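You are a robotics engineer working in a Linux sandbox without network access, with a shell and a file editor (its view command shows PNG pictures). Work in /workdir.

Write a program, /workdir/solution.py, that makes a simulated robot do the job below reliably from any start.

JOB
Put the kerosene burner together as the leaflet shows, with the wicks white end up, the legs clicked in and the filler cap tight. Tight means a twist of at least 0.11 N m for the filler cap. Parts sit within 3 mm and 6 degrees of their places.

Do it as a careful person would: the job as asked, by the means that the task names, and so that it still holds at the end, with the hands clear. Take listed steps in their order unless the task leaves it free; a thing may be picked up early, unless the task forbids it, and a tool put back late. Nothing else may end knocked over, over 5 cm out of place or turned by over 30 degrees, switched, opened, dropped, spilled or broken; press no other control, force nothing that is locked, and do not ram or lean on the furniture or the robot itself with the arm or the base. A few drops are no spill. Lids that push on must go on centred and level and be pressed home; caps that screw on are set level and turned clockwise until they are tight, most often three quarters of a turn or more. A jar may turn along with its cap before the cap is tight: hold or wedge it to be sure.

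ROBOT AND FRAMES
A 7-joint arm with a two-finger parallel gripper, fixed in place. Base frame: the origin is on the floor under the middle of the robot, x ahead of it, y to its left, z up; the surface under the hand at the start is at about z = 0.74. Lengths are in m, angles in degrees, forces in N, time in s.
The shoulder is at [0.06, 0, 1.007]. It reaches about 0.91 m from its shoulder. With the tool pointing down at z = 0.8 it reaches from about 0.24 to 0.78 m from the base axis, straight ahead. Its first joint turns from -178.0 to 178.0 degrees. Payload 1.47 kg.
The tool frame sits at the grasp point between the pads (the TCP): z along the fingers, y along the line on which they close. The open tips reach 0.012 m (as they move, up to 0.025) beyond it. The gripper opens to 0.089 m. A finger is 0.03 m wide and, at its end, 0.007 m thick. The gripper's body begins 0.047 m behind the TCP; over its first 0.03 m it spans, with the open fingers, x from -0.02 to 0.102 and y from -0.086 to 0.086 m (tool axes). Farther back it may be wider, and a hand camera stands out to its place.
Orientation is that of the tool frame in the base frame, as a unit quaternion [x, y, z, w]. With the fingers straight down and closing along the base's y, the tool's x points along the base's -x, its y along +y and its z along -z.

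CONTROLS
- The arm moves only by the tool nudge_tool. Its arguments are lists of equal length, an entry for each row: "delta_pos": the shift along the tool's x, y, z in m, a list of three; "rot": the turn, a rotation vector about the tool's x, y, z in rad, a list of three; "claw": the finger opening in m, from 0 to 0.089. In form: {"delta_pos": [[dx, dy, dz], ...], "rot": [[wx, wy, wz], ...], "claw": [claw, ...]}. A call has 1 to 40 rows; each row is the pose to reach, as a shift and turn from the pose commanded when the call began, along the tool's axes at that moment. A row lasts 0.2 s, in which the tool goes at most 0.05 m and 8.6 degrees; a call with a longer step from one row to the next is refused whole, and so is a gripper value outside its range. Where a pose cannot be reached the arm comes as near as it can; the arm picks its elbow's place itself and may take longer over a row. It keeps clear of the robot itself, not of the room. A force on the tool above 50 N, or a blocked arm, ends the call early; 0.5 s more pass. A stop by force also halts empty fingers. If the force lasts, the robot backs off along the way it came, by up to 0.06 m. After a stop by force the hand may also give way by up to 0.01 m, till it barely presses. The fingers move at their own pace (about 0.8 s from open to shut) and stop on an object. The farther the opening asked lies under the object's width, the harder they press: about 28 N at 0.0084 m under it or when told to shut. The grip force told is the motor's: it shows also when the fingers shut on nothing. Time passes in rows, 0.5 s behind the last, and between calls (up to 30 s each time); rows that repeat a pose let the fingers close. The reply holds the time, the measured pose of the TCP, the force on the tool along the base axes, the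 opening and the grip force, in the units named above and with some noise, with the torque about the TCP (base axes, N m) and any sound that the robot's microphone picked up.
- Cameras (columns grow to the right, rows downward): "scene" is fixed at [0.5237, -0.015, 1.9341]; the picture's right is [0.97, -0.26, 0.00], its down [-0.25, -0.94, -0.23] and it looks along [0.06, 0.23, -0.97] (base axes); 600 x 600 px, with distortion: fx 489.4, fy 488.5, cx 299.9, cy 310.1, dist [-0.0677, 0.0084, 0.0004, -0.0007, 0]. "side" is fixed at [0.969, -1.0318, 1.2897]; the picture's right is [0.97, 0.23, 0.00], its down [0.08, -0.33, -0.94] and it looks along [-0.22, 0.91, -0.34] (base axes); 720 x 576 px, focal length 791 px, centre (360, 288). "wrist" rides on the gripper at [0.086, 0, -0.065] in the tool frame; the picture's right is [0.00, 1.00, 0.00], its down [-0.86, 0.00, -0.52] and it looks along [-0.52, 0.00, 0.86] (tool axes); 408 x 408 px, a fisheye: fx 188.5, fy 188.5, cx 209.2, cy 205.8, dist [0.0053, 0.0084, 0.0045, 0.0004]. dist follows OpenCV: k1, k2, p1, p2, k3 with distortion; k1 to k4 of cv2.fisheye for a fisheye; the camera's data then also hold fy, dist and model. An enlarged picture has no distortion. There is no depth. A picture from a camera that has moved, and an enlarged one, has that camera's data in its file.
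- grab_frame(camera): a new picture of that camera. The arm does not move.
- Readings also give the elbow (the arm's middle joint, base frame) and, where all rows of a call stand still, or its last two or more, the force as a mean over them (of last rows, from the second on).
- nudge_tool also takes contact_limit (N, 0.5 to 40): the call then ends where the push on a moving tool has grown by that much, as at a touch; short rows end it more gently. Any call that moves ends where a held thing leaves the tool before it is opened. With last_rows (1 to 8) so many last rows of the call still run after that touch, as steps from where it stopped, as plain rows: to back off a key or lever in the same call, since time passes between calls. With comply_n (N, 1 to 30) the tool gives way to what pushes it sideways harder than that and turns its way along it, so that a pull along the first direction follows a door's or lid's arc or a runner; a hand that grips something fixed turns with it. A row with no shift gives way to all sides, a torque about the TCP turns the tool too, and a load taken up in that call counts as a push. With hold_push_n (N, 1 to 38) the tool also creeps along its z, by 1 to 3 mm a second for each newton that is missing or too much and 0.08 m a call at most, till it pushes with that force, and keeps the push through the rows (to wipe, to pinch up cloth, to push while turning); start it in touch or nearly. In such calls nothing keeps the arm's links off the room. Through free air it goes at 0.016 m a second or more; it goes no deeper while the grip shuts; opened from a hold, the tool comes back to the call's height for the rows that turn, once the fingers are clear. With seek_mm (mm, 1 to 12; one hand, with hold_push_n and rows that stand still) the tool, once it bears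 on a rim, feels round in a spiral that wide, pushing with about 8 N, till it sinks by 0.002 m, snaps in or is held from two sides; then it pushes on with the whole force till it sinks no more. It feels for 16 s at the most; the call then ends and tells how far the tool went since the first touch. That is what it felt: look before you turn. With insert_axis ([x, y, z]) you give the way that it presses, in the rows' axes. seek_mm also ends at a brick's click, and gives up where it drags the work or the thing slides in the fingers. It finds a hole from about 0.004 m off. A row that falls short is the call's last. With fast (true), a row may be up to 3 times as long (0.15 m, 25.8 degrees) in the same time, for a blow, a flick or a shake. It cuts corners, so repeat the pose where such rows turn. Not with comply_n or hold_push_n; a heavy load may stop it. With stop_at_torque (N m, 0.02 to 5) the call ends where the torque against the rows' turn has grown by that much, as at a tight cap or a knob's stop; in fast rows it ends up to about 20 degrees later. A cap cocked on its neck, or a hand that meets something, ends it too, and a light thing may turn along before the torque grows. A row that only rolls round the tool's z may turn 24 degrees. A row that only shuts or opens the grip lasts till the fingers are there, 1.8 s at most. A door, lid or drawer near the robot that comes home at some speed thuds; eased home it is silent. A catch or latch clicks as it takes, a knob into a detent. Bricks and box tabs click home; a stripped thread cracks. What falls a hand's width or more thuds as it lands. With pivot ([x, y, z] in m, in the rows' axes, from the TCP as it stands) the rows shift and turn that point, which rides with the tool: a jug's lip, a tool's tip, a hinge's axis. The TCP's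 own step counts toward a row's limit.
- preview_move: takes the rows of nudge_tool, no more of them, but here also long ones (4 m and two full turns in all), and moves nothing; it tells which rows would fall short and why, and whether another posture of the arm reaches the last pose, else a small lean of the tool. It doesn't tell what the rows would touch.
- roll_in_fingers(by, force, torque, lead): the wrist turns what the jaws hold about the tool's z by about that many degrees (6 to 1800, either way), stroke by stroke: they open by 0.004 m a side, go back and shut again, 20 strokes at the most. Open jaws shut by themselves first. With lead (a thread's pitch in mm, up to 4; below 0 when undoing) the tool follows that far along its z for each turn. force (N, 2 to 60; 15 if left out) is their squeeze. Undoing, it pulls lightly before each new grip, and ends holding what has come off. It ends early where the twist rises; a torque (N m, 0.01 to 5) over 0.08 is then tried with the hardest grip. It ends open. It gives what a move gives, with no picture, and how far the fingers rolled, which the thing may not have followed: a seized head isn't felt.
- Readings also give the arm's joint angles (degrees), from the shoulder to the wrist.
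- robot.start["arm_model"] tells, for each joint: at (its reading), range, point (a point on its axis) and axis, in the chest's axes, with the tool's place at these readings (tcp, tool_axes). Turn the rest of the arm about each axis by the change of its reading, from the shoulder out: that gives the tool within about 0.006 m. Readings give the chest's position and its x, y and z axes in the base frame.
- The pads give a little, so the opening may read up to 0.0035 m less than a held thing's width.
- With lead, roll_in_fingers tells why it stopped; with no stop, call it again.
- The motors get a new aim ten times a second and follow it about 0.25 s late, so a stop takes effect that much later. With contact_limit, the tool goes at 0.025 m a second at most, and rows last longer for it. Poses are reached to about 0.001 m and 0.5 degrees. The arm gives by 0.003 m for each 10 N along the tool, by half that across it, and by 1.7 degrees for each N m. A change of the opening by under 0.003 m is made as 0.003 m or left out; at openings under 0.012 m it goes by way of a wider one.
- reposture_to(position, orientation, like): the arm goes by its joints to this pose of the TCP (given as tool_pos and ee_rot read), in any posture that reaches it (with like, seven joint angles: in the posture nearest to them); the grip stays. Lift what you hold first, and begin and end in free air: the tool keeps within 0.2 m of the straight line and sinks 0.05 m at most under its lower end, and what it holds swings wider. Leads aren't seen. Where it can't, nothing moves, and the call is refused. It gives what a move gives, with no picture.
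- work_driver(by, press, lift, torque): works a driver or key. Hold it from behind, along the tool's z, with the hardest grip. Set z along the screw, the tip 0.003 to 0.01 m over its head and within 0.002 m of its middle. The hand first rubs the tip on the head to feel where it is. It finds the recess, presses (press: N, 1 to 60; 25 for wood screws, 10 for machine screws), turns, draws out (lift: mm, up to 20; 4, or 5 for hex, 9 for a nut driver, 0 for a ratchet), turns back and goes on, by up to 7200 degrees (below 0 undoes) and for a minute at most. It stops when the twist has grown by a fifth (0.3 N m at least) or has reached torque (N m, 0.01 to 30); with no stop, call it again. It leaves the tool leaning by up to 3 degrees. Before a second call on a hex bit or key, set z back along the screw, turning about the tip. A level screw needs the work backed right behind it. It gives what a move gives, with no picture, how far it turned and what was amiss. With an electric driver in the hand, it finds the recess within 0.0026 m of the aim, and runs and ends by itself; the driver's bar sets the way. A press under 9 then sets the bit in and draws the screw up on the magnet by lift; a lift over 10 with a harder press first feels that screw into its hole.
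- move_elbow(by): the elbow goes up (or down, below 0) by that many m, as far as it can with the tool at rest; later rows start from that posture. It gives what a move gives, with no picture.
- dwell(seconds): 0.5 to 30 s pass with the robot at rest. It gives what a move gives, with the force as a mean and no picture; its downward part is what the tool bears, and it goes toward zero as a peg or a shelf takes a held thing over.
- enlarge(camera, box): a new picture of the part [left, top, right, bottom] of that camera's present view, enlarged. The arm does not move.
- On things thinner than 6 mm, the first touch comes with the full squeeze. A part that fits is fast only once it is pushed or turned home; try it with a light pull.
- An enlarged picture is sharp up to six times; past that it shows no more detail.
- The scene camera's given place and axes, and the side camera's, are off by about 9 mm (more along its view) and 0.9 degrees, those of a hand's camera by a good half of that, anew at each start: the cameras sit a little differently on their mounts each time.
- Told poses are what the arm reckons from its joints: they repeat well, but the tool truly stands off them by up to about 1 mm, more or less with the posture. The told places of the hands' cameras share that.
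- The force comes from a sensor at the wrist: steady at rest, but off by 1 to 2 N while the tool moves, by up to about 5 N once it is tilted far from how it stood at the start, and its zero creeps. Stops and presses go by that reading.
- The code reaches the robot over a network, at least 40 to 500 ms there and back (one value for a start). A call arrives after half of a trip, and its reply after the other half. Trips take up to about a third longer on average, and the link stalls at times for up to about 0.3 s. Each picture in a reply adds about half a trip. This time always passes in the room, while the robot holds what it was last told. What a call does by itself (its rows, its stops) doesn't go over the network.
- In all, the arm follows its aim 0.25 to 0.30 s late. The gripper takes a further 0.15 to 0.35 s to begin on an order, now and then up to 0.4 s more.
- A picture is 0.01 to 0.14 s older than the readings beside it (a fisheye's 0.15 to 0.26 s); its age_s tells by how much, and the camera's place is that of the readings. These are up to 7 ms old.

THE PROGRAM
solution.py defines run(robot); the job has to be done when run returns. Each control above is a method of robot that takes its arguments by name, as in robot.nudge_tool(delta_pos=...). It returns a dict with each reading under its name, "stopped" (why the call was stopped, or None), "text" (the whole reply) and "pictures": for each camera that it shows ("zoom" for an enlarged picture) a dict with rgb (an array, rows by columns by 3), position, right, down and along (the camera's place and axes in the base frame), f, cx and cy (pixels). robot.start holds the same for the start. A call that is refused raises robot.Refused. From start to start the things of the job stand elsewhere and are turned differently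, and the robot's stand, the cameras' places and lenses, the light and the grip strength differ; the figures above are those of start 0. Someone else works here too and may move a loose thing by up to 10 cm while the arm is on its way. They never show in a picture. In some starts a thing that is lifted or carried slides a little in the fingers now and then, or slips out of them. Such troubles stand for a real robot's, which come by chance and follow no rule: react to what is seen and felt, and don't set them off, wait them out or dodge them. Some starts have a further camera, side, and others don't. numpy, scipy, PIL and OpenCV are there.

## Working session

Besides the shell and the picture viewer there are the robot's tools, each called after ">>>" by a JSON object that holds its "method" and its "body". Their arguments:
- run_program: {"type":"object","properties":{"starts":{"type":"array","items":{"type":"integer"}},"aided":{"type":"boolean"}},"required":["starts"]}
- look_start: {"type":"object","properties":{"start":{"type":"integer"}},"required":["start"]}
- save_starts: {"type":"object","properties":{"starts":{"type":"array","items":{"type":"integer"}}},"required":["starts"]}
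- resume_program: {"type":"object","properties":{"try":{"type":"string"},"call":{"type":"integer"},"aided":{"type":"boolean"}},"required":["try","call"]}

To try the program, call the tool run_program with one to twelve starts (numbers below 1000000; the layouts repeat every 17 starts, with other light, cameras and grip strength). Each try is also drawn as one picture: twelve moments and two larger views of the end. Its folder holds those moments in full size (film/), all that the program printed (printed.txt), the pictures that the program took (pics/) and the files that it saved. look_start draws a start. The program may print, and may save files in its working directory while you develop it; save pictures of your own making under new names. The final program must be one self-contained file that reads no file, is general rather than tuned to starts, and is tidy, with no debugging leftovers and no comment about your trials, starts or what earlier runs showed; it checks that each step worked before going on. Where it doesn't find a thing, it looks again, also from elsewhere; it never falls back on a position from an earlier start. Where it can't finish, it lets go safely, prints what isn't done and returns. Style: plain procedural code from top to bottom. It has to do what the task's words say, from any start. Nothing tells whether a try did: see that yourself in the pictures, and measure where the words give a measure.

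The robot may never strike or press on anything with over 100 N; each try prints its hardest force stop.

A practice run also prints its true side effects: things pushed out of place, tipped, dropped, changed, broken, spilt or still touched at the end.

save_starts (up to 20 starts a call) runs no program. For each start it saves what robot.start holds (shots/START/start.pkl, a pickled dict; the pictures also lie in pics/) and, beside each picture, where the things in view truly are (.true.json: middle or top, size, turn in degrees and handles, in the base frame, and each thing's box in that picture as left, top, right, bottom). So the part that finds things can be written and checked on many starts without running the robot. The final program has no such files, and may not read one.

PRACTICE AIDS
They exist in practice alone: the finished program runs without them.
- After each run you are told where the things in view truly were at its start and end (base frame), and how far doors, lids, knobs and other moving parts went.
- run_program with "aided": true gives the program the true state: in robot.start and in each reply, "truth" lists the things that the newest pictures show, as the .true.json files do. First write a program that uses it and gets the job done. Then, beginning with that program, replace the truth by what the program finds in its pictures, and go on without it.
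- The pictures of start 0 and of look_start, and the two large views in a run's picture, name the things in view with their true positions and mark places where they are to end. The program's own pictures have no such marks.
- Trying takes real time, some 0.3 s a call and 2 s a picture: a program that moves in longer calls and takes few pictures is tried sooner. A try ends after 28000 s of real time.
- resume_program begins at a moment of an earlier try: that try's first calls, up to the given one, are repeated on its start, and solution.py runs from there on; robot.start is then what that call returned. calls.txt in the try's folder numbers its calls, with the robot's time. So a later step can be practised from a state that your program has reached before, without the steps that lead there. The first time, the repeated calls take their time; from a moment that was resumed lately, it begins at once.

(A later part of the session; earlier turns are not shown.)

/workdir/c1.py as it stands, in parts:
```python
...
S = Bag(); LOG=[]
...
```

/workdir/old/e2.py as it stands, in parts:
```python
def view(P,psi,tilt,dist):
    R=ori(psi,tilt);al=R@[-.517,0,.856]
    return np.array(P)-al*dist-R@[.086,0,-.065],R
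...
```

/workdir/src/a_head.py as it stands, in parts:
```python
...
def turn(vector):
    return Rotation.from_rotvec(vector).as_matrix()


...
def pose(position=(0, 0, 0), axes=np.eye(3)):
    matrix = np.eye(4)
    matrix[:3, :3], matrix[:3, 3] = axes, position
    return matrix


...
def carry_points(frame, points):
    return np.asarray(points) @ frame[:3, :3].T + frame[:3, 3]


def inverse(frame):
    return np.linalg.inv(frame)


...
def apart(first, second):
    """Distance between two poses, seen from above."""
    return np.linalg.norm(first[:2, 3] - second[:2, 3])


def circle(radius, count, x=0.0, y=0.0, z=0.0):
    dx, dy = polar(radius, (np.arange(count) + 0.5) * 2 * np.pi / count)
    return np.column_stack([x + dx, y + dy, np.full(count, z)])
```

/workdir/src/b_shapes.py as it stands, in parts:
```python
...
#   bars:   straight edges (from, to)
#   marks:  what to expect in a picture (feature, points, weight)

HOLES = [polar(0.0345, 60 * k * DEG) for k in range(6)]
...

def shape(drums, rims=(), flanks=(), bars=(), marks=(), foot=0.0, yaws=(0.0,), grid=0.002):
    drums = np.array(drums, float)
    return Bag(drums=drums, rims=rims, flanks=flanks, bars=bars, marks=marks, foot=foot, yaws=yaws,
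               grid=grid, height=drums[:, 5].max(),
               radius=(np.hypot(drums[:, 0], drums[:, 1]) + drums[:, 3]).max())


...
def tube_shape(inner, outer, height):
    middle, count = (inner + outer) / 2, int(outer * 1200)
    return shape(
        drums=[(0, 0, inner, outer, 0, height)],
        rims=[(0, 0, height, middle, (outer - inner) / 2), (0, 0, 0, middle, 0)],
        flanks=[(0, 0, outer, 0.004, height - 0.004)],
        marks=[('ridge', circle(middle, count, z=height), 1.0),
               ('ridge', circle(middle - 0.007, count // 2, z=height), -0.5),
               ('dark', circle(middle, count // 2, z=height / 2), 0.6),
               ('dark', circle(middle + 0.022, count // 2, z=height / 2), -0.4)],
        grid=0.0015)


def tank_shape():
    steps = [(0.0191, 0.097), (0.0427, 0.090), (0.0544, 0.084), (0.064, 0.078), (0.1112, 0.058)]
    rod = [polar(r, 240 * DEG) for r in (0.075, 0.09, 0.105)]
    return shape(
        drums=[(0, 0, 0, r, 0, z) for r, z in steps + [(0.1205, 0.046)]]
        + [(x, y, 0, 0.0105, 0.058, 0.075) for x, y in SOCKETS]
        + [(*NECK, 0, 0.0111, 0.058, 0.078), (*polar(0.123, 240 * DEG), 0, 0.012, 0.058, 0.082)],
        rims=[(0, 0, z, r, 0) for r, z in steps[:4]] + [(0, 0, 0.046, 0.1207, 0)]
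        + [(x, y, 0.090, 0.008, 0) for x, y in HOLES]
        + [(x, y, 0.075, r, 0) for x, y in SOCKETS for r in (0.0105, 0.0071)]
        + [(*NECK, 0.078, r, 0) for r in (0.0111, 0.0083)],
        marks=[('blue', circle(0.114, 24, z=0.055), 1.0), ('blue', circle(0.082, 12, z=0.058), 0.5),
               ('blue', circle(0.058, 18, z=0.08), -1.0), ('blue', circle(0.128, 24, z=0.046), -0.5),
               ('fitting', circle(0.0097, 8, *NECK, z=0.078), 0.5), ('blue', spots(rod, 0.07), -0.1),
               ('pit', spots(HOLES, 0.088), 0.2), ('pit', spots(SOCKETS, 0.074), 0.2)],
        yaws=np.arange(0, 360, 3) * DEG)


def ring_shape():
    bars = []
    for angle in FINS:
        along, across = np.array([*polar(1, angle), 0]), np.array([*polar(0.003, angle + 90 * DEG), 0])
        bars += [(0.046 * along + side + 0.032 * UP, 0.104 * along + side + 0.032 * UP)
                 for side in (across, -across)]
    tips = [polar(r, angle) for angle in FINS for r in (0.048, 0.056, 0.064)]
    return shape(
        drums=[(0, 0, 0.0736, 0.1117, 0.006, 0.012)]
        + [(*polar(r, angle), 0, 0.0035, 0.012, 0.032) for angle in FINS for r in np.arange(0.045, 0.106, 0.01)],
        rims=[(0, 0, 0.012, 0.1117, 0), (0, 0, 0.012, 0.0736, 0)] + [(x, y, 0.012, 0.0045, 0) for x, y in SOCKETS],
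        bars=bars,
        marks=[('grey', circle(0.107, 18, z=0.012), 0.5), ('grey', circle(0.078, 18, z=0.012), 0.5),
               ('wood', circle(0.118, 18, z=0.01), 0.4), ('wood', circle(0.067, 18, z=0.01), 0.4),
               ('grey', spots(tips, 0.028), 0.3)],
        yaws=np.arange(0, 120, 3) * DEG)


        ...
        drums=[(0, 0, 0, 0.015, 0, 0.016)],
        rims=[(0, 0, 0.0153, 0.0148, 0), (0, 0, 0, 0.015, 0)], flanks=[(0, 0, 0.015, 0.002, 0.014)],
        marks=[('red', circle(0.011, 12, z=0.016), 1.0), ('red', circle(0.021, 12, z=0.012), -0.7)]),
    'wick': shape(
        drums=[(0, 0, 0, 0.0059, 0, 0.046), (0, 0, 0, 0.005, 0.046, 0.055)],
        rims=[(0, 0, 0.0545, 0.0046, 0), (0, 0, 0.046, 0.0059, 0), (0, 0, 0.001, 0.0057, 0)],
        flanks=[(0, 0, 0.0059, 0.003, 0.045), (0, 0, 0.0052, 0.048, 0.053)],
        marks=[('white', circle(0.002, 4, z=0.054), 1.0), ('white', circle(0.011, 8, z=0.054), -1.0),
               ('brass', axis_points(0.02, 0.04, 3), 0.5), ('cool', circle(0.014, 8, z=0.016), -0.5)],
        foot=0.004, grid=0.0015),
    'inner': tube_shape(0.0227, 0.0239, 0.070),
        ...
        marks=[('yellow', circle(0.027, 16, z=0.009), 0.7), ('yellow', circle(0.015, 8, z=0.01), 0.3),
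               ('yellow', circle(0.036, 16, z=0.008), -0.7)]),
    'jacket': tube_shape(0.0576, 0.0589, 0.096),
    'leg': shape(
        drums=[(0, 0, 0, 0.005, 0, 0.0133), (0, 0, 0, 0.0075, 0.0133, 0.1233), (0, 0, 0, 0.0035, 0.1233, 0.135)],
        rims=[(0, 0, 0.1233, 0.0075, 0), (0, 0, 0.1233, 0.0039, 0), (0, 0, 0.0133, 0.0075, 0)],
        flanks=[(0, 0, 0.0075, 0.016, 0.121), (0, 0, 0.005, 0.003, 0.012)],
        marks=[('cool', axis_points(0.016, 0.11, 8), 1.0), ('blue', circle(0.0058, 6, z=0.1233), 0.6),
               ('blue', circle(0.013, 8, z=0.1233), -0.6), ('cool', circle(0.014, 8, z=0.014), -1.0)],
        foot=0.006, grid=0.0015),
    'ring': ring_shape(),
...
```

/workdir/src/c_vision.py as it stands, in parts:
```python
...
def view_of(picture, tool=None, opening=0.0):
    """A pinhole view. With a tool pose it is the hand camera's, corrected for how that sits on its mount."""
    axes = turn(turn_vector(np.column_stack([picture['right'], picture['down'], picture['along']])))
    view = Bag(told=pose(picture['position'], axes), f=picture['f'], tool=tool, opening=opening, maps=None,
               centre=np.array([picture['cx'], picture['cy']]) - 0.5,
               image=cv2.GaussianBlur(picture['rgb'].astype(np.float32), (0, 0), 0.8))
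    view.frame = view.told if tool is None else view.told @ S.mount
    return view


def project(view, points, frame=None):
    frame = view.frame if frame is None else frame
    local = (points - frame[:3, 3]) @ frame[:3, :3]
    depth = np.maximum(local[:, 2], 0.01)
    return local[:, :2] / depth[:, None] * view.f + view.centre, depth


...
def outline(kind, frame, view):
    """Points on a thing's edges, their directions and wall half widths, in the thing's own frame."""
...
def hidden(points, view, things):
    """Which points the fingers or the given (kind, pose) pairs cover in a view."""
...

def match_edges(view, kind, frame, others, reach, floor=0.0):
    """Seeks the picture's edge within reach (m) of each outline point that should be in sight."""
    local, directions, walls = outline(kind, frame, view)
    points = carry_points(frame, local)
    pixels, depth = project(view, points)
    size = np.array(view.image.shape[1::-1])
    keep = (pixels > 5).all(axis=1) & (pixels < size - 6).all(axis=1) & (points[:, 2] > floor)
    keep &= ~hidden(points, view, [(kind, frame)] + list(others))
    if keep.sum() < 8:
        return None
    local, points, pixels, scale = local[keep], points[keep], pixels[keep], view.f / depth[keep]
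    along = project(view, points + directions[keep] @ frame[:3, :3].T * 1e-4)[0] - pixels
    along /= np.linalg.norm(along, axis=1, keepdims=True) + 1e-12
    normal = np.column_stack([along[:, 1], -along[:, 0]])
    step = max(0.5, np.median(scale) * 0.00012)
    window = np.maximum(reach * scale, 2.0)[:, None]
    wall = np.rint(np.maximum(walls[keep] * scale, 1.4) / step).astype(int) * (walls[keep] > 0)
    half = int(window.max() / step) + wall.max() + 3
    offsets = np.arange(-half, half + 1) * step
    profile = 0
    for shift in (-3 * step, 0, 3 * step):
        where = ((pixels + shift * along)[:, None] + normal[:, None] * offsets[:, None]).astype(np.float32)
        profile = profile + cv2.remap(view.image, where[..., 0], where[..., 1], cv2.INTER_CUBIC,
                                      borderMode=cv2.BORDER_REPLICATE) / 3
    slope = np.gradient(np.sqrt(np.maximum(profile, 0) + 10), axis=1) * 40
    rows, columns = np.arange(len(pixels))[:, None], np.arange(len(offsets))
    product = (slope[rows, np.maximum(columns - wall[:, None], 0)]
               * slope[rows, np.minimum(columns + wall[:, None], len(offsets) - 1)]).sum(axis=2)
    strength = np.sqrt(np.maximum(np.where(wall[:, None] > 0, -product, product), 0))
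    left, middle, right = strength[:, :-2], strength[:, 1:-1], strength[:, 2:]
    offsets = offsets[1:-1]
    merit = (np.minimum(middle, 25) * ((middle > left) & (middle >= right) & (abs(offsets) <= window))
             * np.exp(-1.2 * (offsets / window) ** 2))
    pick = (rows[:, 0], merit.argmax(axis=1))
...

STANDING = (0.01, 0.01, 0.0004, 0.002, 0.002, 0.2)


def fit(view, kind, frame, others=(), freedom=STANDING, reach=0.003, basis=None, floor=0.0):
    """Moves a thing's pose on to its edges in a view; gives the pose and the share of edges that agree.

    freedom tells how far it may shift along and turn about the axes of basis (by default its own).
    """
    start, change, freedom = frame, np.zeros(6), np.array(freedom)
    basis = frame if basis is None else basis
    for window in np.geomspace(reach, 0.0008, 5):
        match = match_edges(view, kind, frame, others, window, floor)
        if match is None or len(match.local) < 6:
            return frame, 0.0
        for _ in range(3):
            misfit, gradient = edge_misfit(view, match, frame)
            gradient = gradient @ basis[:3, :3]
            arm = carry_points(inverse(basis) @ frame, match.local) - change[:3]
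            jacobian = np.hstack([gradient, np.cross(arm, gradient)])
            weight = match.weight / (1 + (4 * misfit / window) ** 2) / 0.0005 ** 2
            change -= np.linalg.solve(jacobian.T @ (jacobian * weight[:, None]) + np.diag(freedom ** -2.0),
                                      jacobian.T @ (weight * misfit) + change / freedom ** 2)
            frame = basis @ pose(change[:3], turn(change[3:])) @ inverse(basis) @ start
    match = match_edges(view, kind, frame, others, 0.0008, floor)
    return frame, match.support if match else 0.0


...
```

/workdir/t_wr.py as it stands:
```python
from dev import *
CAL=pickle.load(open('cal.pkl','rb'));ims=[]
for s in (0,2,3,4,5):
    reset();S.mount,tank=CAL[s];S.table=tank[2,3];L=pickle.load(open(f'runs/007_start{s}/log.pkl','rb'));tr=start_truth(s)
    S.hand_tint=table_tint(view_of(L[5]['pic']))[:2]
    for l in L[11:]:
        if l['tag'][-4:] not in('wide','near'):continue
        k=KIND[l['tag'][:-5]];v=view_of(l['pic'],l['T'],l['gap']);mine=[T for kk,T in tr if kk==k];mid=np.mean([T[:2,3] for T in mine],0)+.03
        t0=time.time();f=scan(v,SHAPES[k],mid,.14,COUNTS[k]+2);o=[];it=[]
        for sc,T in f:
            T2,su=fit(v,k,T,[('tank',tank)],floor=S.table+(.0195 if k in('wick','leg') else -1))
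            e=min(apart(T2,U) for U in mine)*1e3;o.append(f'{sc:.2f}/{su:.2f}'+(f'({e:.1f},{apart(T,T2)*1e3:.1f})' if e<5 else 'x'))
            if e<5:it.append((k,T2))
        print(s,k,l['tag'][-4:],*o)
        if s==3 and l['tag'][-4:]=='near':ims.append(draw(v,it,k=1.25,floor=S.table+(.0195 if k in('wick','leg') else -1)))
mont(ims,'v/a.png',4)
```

View /workdir/v/a.png

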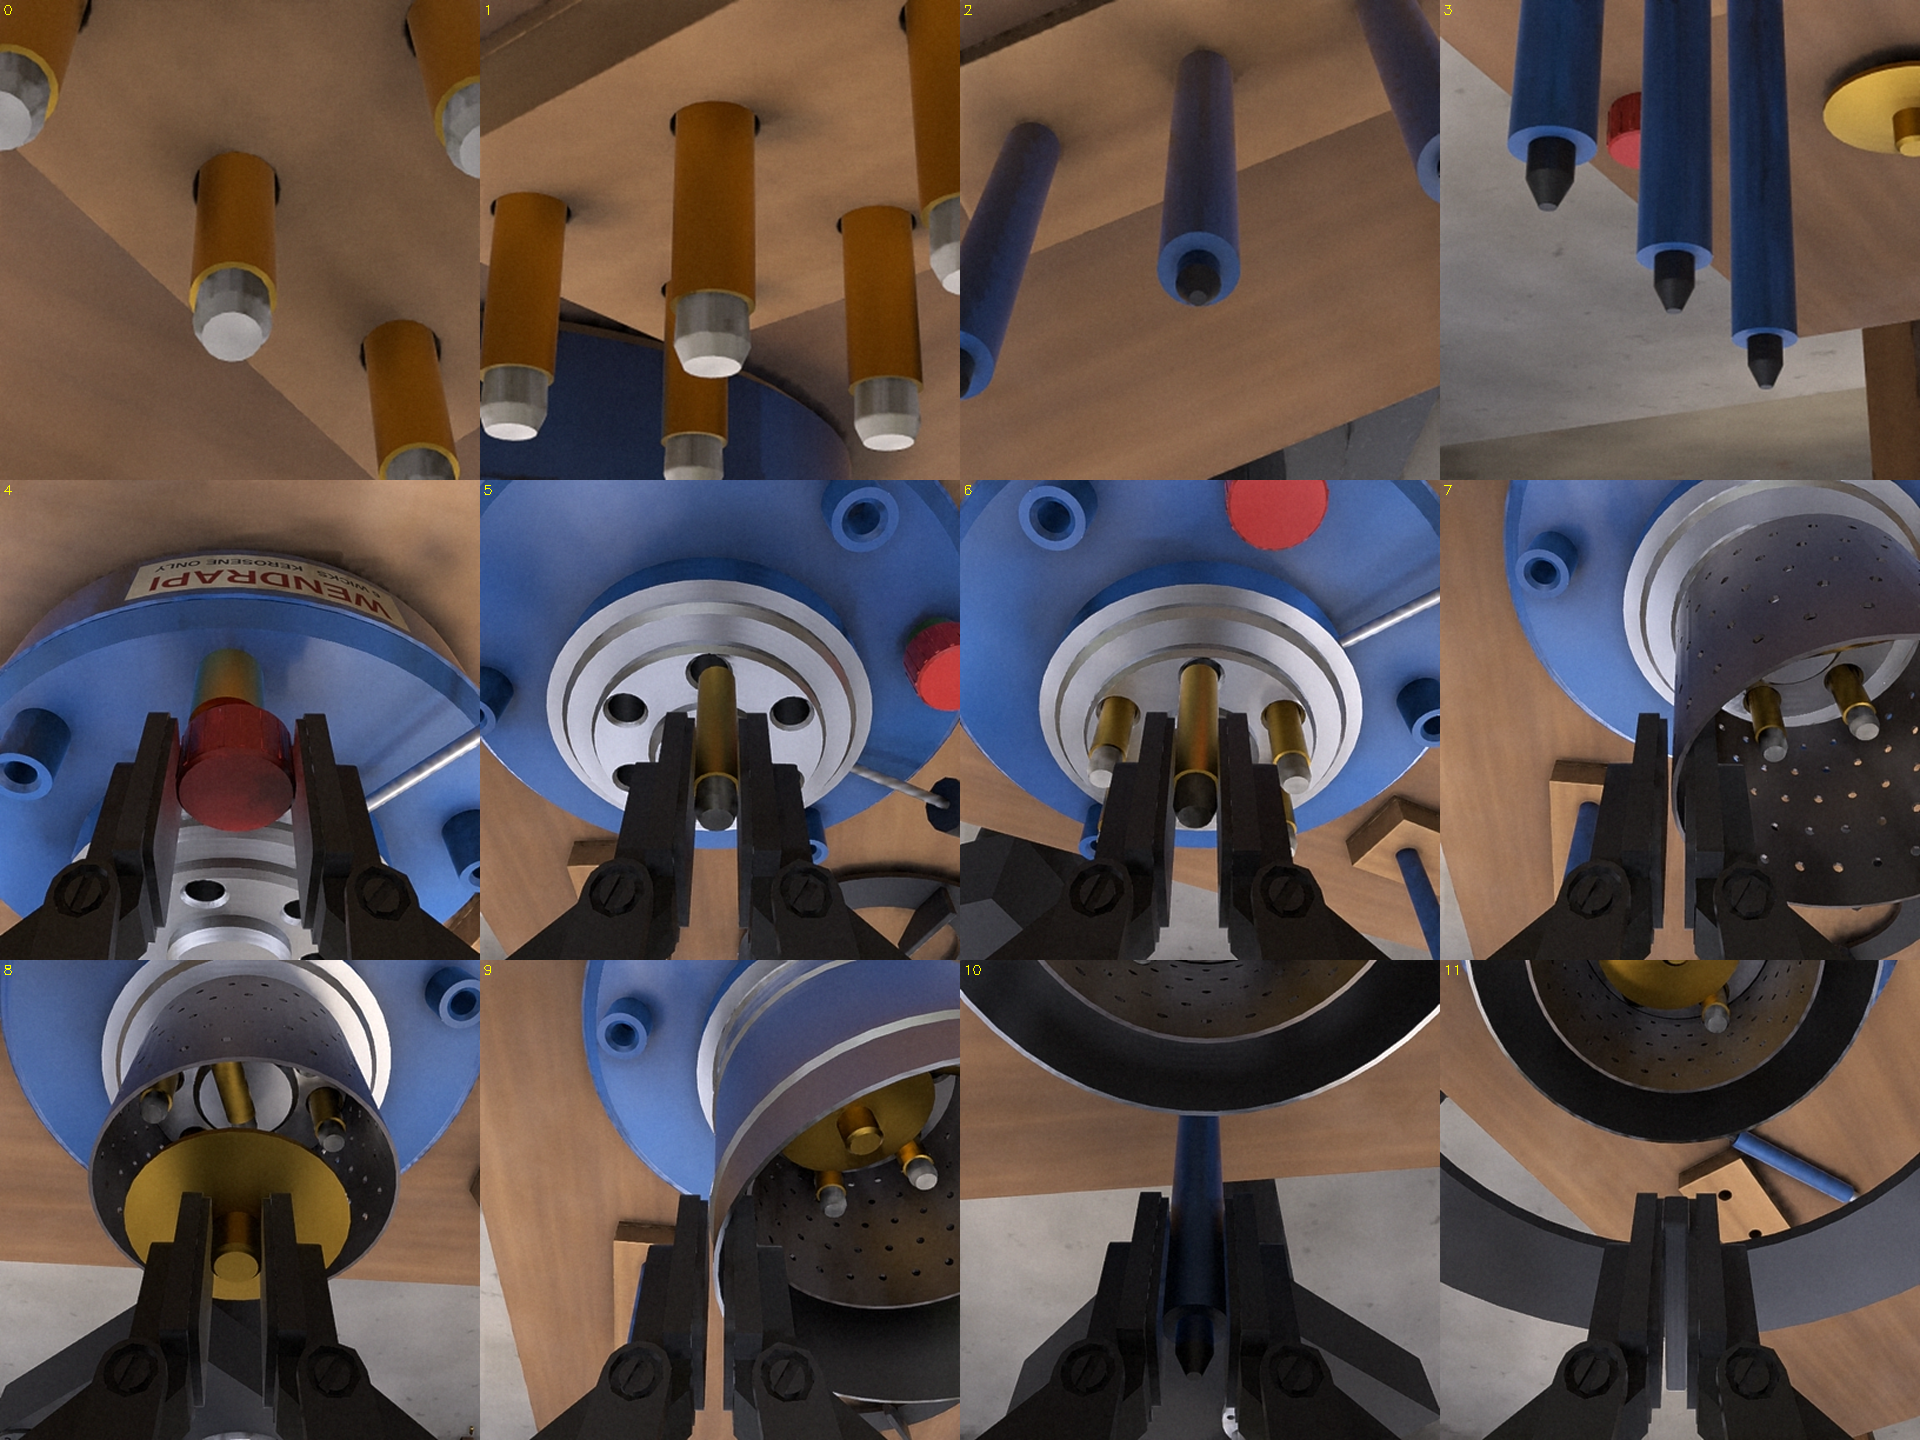

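```bash
cd /workdir && df -h . | tail -1 && ls runs/007_start0/pics | head -4 && python3 - <<'EOF'
s=open('src/b_shapes.py').read()
s=s.replace("def shape(drums, rims=(), flanks=(), bars=(), marks=(), foot=0.0, yaws=(0.0,), grid=0.002):","def shape(drums, marks, enough, rims=(), flanks=(), bars=(), foot=0.0, yaws=(0.0,), grid=0.002):")
s=s.replace("marks=marks, foot=foot, yaws=yaws,\n               grid=grid, height","marks=marks, enough=enough, foot=foot,\n               yaws=yaws, grid=grid, height")
s=s.replace("#   marks:  what to expect in a picture (feature, points, weight)\n","#   marks:  what to expect in a picture (feature, points, weight); enough: the score that counts as seen\n#   foot:   how high it stands over the table in its holder\n")
s=s.replace("(0, 0, 0, middle, 0)],","(0, 0, 0, inner, 0), (0, 0, 0, outer, 0)],")
s=s.replace("""z=height / 2), -0.4)],
        grid""","""z=height / 2), -0.4)],
        enough=0.5, grid""")
s=s.replace("        yaws=np.arange(0, 360, 3) * DEG)","        enough=1.0, yaws=np.arange(0, 360, 3) * DEG)")
s=s.replace("        yaws=np.arange(0, 120, 3) * DEG)","        enough=1.45, yaws=np.arange(0, 120, 3) * DEG)")
s=s.replace("rims=[(0, 0, 0.0153, 0.0148, 0), (0, 0, 0, 0.015, 0)]","rims=[(0, 0, 0.0155, 0.0146, 0), (0, 0, 0, 0.015, 0)]")
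s=s.replace("circle(0.021, 12, z=0.012), -0.7)]),","circle(0.021, 12, z=0.012), -0.7)], enough=0.5),")
s=s.replace("rims=[(0, 0, 0.0545, 0.0046, 0), (0, 0, 0.046, 0.0059, 0), (0, 0, 0.001, 0.0057, 0)],","rims=[(0, 0, 0.055, 0.004, 0), (0, 0, 0.046, 0.0054, 0), (0, 0, 0.001, 0.0057, 0)],")
s=s.replace("(0, 0, 0.0052, 0.048, 0.053)]","(0, 0, 0.0052, 0.048, 0.052)]")
s=s.replace("foot=0.004, grid","enough=0.6, foot=0.004, grid")
s=s.replace("circle(0.036, 16, z=0.008), -0.7)]),","circle(0.036, 16, z=0.008), -0.7)], enough=0.55),")
s=s.replace("foot=0.006, grid","enough=0.65, foot=0.006, grid")
s=s.replace("(0, 0, 0, 0.0035, 0.1233, 0.135)]","(0, 0, 0, 0.0039, 0.1233, 0.13),\n               (0, 0, 0, 0.002, 0.13, 0.135)]")
s=s.replace("(0, 0, 0.005, 0.003, 0.012)]","(0, 0, 0.005, 0.003, 0.012), (0, 0, 0.0039, 0.125, 0.129)]")
open('src/b_shapes.py','w').write(s)

s=open('src/c_vision.py').read()
i=s.index("def match_edges");j=s.index("    step = max(0.5, np.median(scale)")
s=s[:i]+'''def edges_in_sight(view, kind, frame, others, floor):
    """The outline points that a view should show: own place, pixel, normal, wall half width, pixels per m."""
    local, directions, walls = outline(kind, frame, view)
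    points = carry_points(frame, local)
    pixels, depth = project(view, points)
    along = project(view, points + directions @ frame[:3, :3].T * 1e-4)[0] - pixels
    normal = along[:, ::-1] * (1, -1) / (np.linalg.norm(along, axis=1, keepdims=True) + 1e-12)
    keep = (pixels > 5).all(axis=1) & (pixels < np.array(view.image.shape[1::-1]) - 6).all(axis=1)
    keep &= (points[:, 2] > floor) & ~hidden(points, view, [(kind, frame), *others])
    return local[keep], pixels[keep], normal[keep], walls[keep], view.f / depth[keep]


def sample(view, where):
    where = where.astype(np.float32)
    return cv2.remap(view.tones, where[..., 0], where[..., 1], cv2.INTER_CUBIC, borderMode=cv2.BORDER_REPLICATE)


def lattice(*ranges):
    """Every combination of the values for each of the three shifts and three turns."""
    return np.stack(np.meshgrid(*ranges), axis=-1).reshape(-1, 6).astype(float)


def search(view, kind, frame, changes, others=(), basis=None, floor=0.0):
    """Tries small changes of a pose, along and about the axes of basis, for the one that lies best on edges."""
    basis = frame if basis is None else basis
    local, _, normal, walls, scale = edges_in_sight(view, kind, frame, others, floor)
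    if len(local) < 8:
        return frame
    arms = carry_points(inverse(basis) @ frame, local)
    moved = arms @ turn(changes[:, 3:]).transpose(0, 2, 1) + changes[:, None, :3]
    pixels = project(view, carry_points(basis, moved.reshape(-1, 3)))[0].reshape(len(changes), -1, 2)
    across = normal * np.maximum(1.2 + (walls > 0), (0.0004 + walls) * scale)[:, None]
    before, after = sample(view, pixels - across), sample(view, pixels + across)
    strength = np.linalg.norm(after - before, axis=2)
    if walls.any():
        crest = sample(view, pixels[:, walls > 0])
        rise = ((crest - before[:, walls > 0]) * (crest - after[:, walls > 0])).sum(axis=2)
        strength[:, walls > 0] = np.sqrt(np.maximum(rise, 0))
    size = np.linalg.norm(changes / (abs(changes).max(axis=0) + 1e-9), axis=1)
    best = changes[((strength / (strength + 15)).mean(axis=1) - 0.015 * size).argmax()]
    return basis @ pose(best[:3], turn(best[3:])) @ inverse(basis) @ frame


def match_edges(view, kind, frame, others, reach, floor=0.0):
    """Seeks the picture's edge within reach (m) of each outline point that should be in sight."""
    local, pixels, normal, walls, scale = edges_in_sight(view, kind, frame, others, floor)
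    if len(local) < 8:
        return None
'''+s[j:]
i=s.index("    wall = np.rint(np.maximum(walls[keep]");j=s.index("    rows, columns = np.arange")
s=s[:i]+'''    wall = np.rint(np.maximum(walls * scale, 1.4) / step).astype(int) * (walls > 0)
    half = int(window.max() / step) + wall.max() + 3
    offsets = np.arange(-half, half + 1) * step
    where = pixels[:, None] + normal[:, None] * offsets[:, None]
    aside = normal[:, None, ::-1] * (3 * step, -3 * step)
    slope = np.gradient(sum(sample(view, where + k * aside) for k in (-1, 0, 1)), axis=1) * 2 / 3
'''+s[j:]
s=s.replace("""               image=cv2.GaussianBlur(picture['rgb'].astype(np.float32), (0, 0), 0.8))
""","""               image=cv2.GaussianBlur(picture['rgb'].astype(np.float32), (0, 0), 0.8))
    view.tones = 20 * np.sqrt(view.image + 10)
""")
s=s.replace("""STANDING = (0.01, 0.01, 0.0004, 0.002, 0.002, 0.2)
""","""STANDING = (0.01, 0.01, 0.0004, 0.002, 0.002, 0.2)
NEARBY = lattice(np.arange(-8, 8.1, 0.6) / 1000, np.arange(-8, 8.1, 0.6) / 1000, 0, 0, 0, 0)
""")
s=s.replace("freedom=STANDING, reach=0.003,","freedom=STANDING, reach=0.0016,")
s=s.replace("np.geomspace(reach, 0.0008, 5)","np.geomspace(reach, 0.0008, 4)")
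open('src/c_vision.py','w').write(s)
s=open('t_wr.py').read()
s=s.replace("T2,su=fit(v,k,T,[('tank',tank)],floor=S.table+(.0195 if k in('wick','leg') else -1))","fl=S.table+(.019 if k in('wick','leg') else -1);T2,su=fit(v,k,search(v,k,T,NEARBY,floor=fl),floor=fl)").replace(".0195",".019")
s=s.replace("o.append(f'{sc:.2f}/{su:.2f}'+(f'({e:.1f},{apart(T,T2)*1e3:.1f})' if e<5 else 'x'))","o.append(f'{sc:.1f}/{su:.2f}'+(f'({e:.1f})' if e<4 else 'x'))")
open('t_wr.py','w').write(s)
EOF
python3 t_wr.py | sort -s -k2,2 | grep -E "wick|leg|near" | grep -vE "ring|spreader"
```

```text
/dev/vda        252G  1.9G   80G   3% /
000_scene.json
000_scene.png
000_side.json
000_side.png
0 cap near 1.0/0.70(1.6) 0.2/0.17x 0.1/0.26x
2 cap near 1.0/0.80(2.3) 0.2/0.24x 0.1/0.15x
3 cap near 1.0/0.76(2.2) 0.2/0.26x 0.2/0.17x
4 cap near 1.0/0.78(2.2) 0.2/0.28x 0.1/0.23x
5 cap near 1.0/0.67(1.7) 0.2/0.17x 0.1/0.15x
0 inner near 0.9/0.87(1.3) 0.7/0.28x 0.5/0.00x
2 inner near 1.0/0.81(2.1) 0.6/0.18x 0.5/0.29x
3 inner near 0.7/0.26x 0.7/0.68(1.4) 0.5/0.21x
4 inner near 0.8/0.90(1.7) 0.7/0.36x 0.4/0.21x
5 inner near 0.8/0.64(0.7) 0.6/0.18x 0.4/0.15x
0 jacket near 1.0/0.73(1.7) 0.5/0.08x 0.4/0.05x
2 jacket near 1.1/0.73(0.4) 0.6/0.12x 0.4/0.10x
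3 jacket near 1.0/0.84(1.4) 0.5/0.20x 0.4/0.11x
4 jacket near 1.0/0.69(1.9) 0.5/0.16x 0.4/0.11x
5 jacket near 0.9/0.86(0.9) 0.5/0.12x 0.3/0.10x
0 leg wide 0.9/0.79(1.8) 0.8/0.65(2.0) 0.8/0.74(2.2) 0.6/0.28x 0.6/0.36x
0 leg near 1.2/0.71(0.8) 1.1/0.82(1.0) 0.9/0.60(1.7) 0.8/0.16x 0.7/0.22x
2 leg wide 0.9/0.73x 0.8/0.61(1.9) 0.8/0.74(1.2) 0.7/0.38x 0.6/0.24x
2 leg near 1.3/0.84(1.6) 1.1/0.62(2.1) 0.9/0.13x 0.9/0.00x 0.9/0.57(1.4)
3 leg wide 0.9/0.62(0.5) 0.7/0.73x 0.7/0.50x 0.6/0.21x 0.6/0.28x
3 leg near 1.2/0.51(1.4) 1.1/0.57(1.2) 1.1/0.81(1.2) 1.0/0.15x 0.7/0.35x
4 leg wide 0.9/0.86(1.9) 0.9/0.82(1.5) 0.8/0.63(3.3) 0.6/0.41x 0.6/0.36x
4 leg near 1.3/0.79(2.4) 1.2/0.70(1.7) 1.2/0.85(2.0) 0.8/0.42x 0.7/0.60x
5 leg wide 0.9/0.70x 0.8/0.81(0.4) 0.8/0.75(4.0) 0.6/0.35x 0.6/0.54x
5 leg near 1.2/0.48(1.5) 1.2/0.63(1.9) 1.2/0.56(1.5) 0.8/0.34x 0.7/0.69x
0 outer near 1.2/0.79(1.5) 0.5/0.17x 0.4/0.17x
2 outer near 1.0/0.76(1.8) 0.6/0.16x 0.5/0.13x
3 outer near 1.0/0.78(1.9) 0.6/0.15x 0.5/0.16x
4 outer near 1.0/0.86(1.7) 0.4/0.24x 0.4/0.27x
5 outer near 1.0/0.78(0.8) 0.6/0.18x 0.5/0.14x
0 wick wide 1.0/0.59(1.8) 0.9/0.56(0.8) 0.8/0.50(2.6) 0.8/0.73(1.7) 0.7/0.61(1.4) 0.7/0.65(2.9) 0.6/0.43x 0.4/0.34x
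0 wick near 1.3/0.68(1.5) 1.2/0.71(0.9) 1.2/0.67(0.8) 1.2/0.76(0.5) 1.2/0.80(0.9) 1.2/0.72(0.5) 0.2/0.24x 0.2/0.39x
2 wick wide 0.9/0.65(2.9) 0.9/0.56(0.4) 0.8/0.64(1.6) 0.8/0.80(0.5) 0.8/0.55(0.2) 0.7/0.73(1.5) 0.4/0.38x 0.4/0.34x
2 wick near 1.3/0.62(1.5) 1.3/0.69(2.1) 1.3/0.67(1.7) 1.3/0.59(2.6) 1.2/0.64(2.3) 1.2/0.69(2.2) 0.6/0.29x 0.6/0.22x
3 wick wide 1.0/0.66(1.4) 0.8/0.58(1.2) 0.8/0.67(1.3) 0.8/0.71(1.0) 0.7/0.56(1.1) 0.7/0.66(1.7) 0.4/0.41x 0.3/0.24x
3 wick near 1.3/0.57(2.0) 1.3/0.53(1.4) 1.3/0.64(1.0) 1.3/0.68(1.9) 1.2/0.59(2.4) 1.2/0.64(2.0) 0.7/0.21x 0.6/0.00x
4 wick wide 1.0/0.64(3.1) 0.9/0.62(2.2) 0.8/0.58(2.9) 0.8/0.69(2.3) 0.7/0.71(2.6) 0.7/0.00x 0.7/0.57(1.2) 0.6/0.22x
4 wick near 1.3/0.67(2.0) 1.3/0.62(2.4) 1.3/0.60(2.2) 1.3/0.74(2.5) 1.3/0.75(2.5) 1.3/0.67(2.1) 0.6/0.00x 0.5/0.23x
5 wick wide 0.9/0.61(0.9) 0.8/0.56(0.8) 0.8/0.82(1.0) 0.8/0.80(0.4) 0.8/0.64(0.9) 0.7/0.61(0.6) 0.3/0.38x 0.3/0.39x
5 wick near 1.3/0.66(1.3) 1.3/0.71(1.0) 1.3/0.63(1.1) 1.3/0.70(0.8) 1.3/0.66(1.7) 1.3/0.76(1.1) 0.7/0.24x 0.6/0.44x
```

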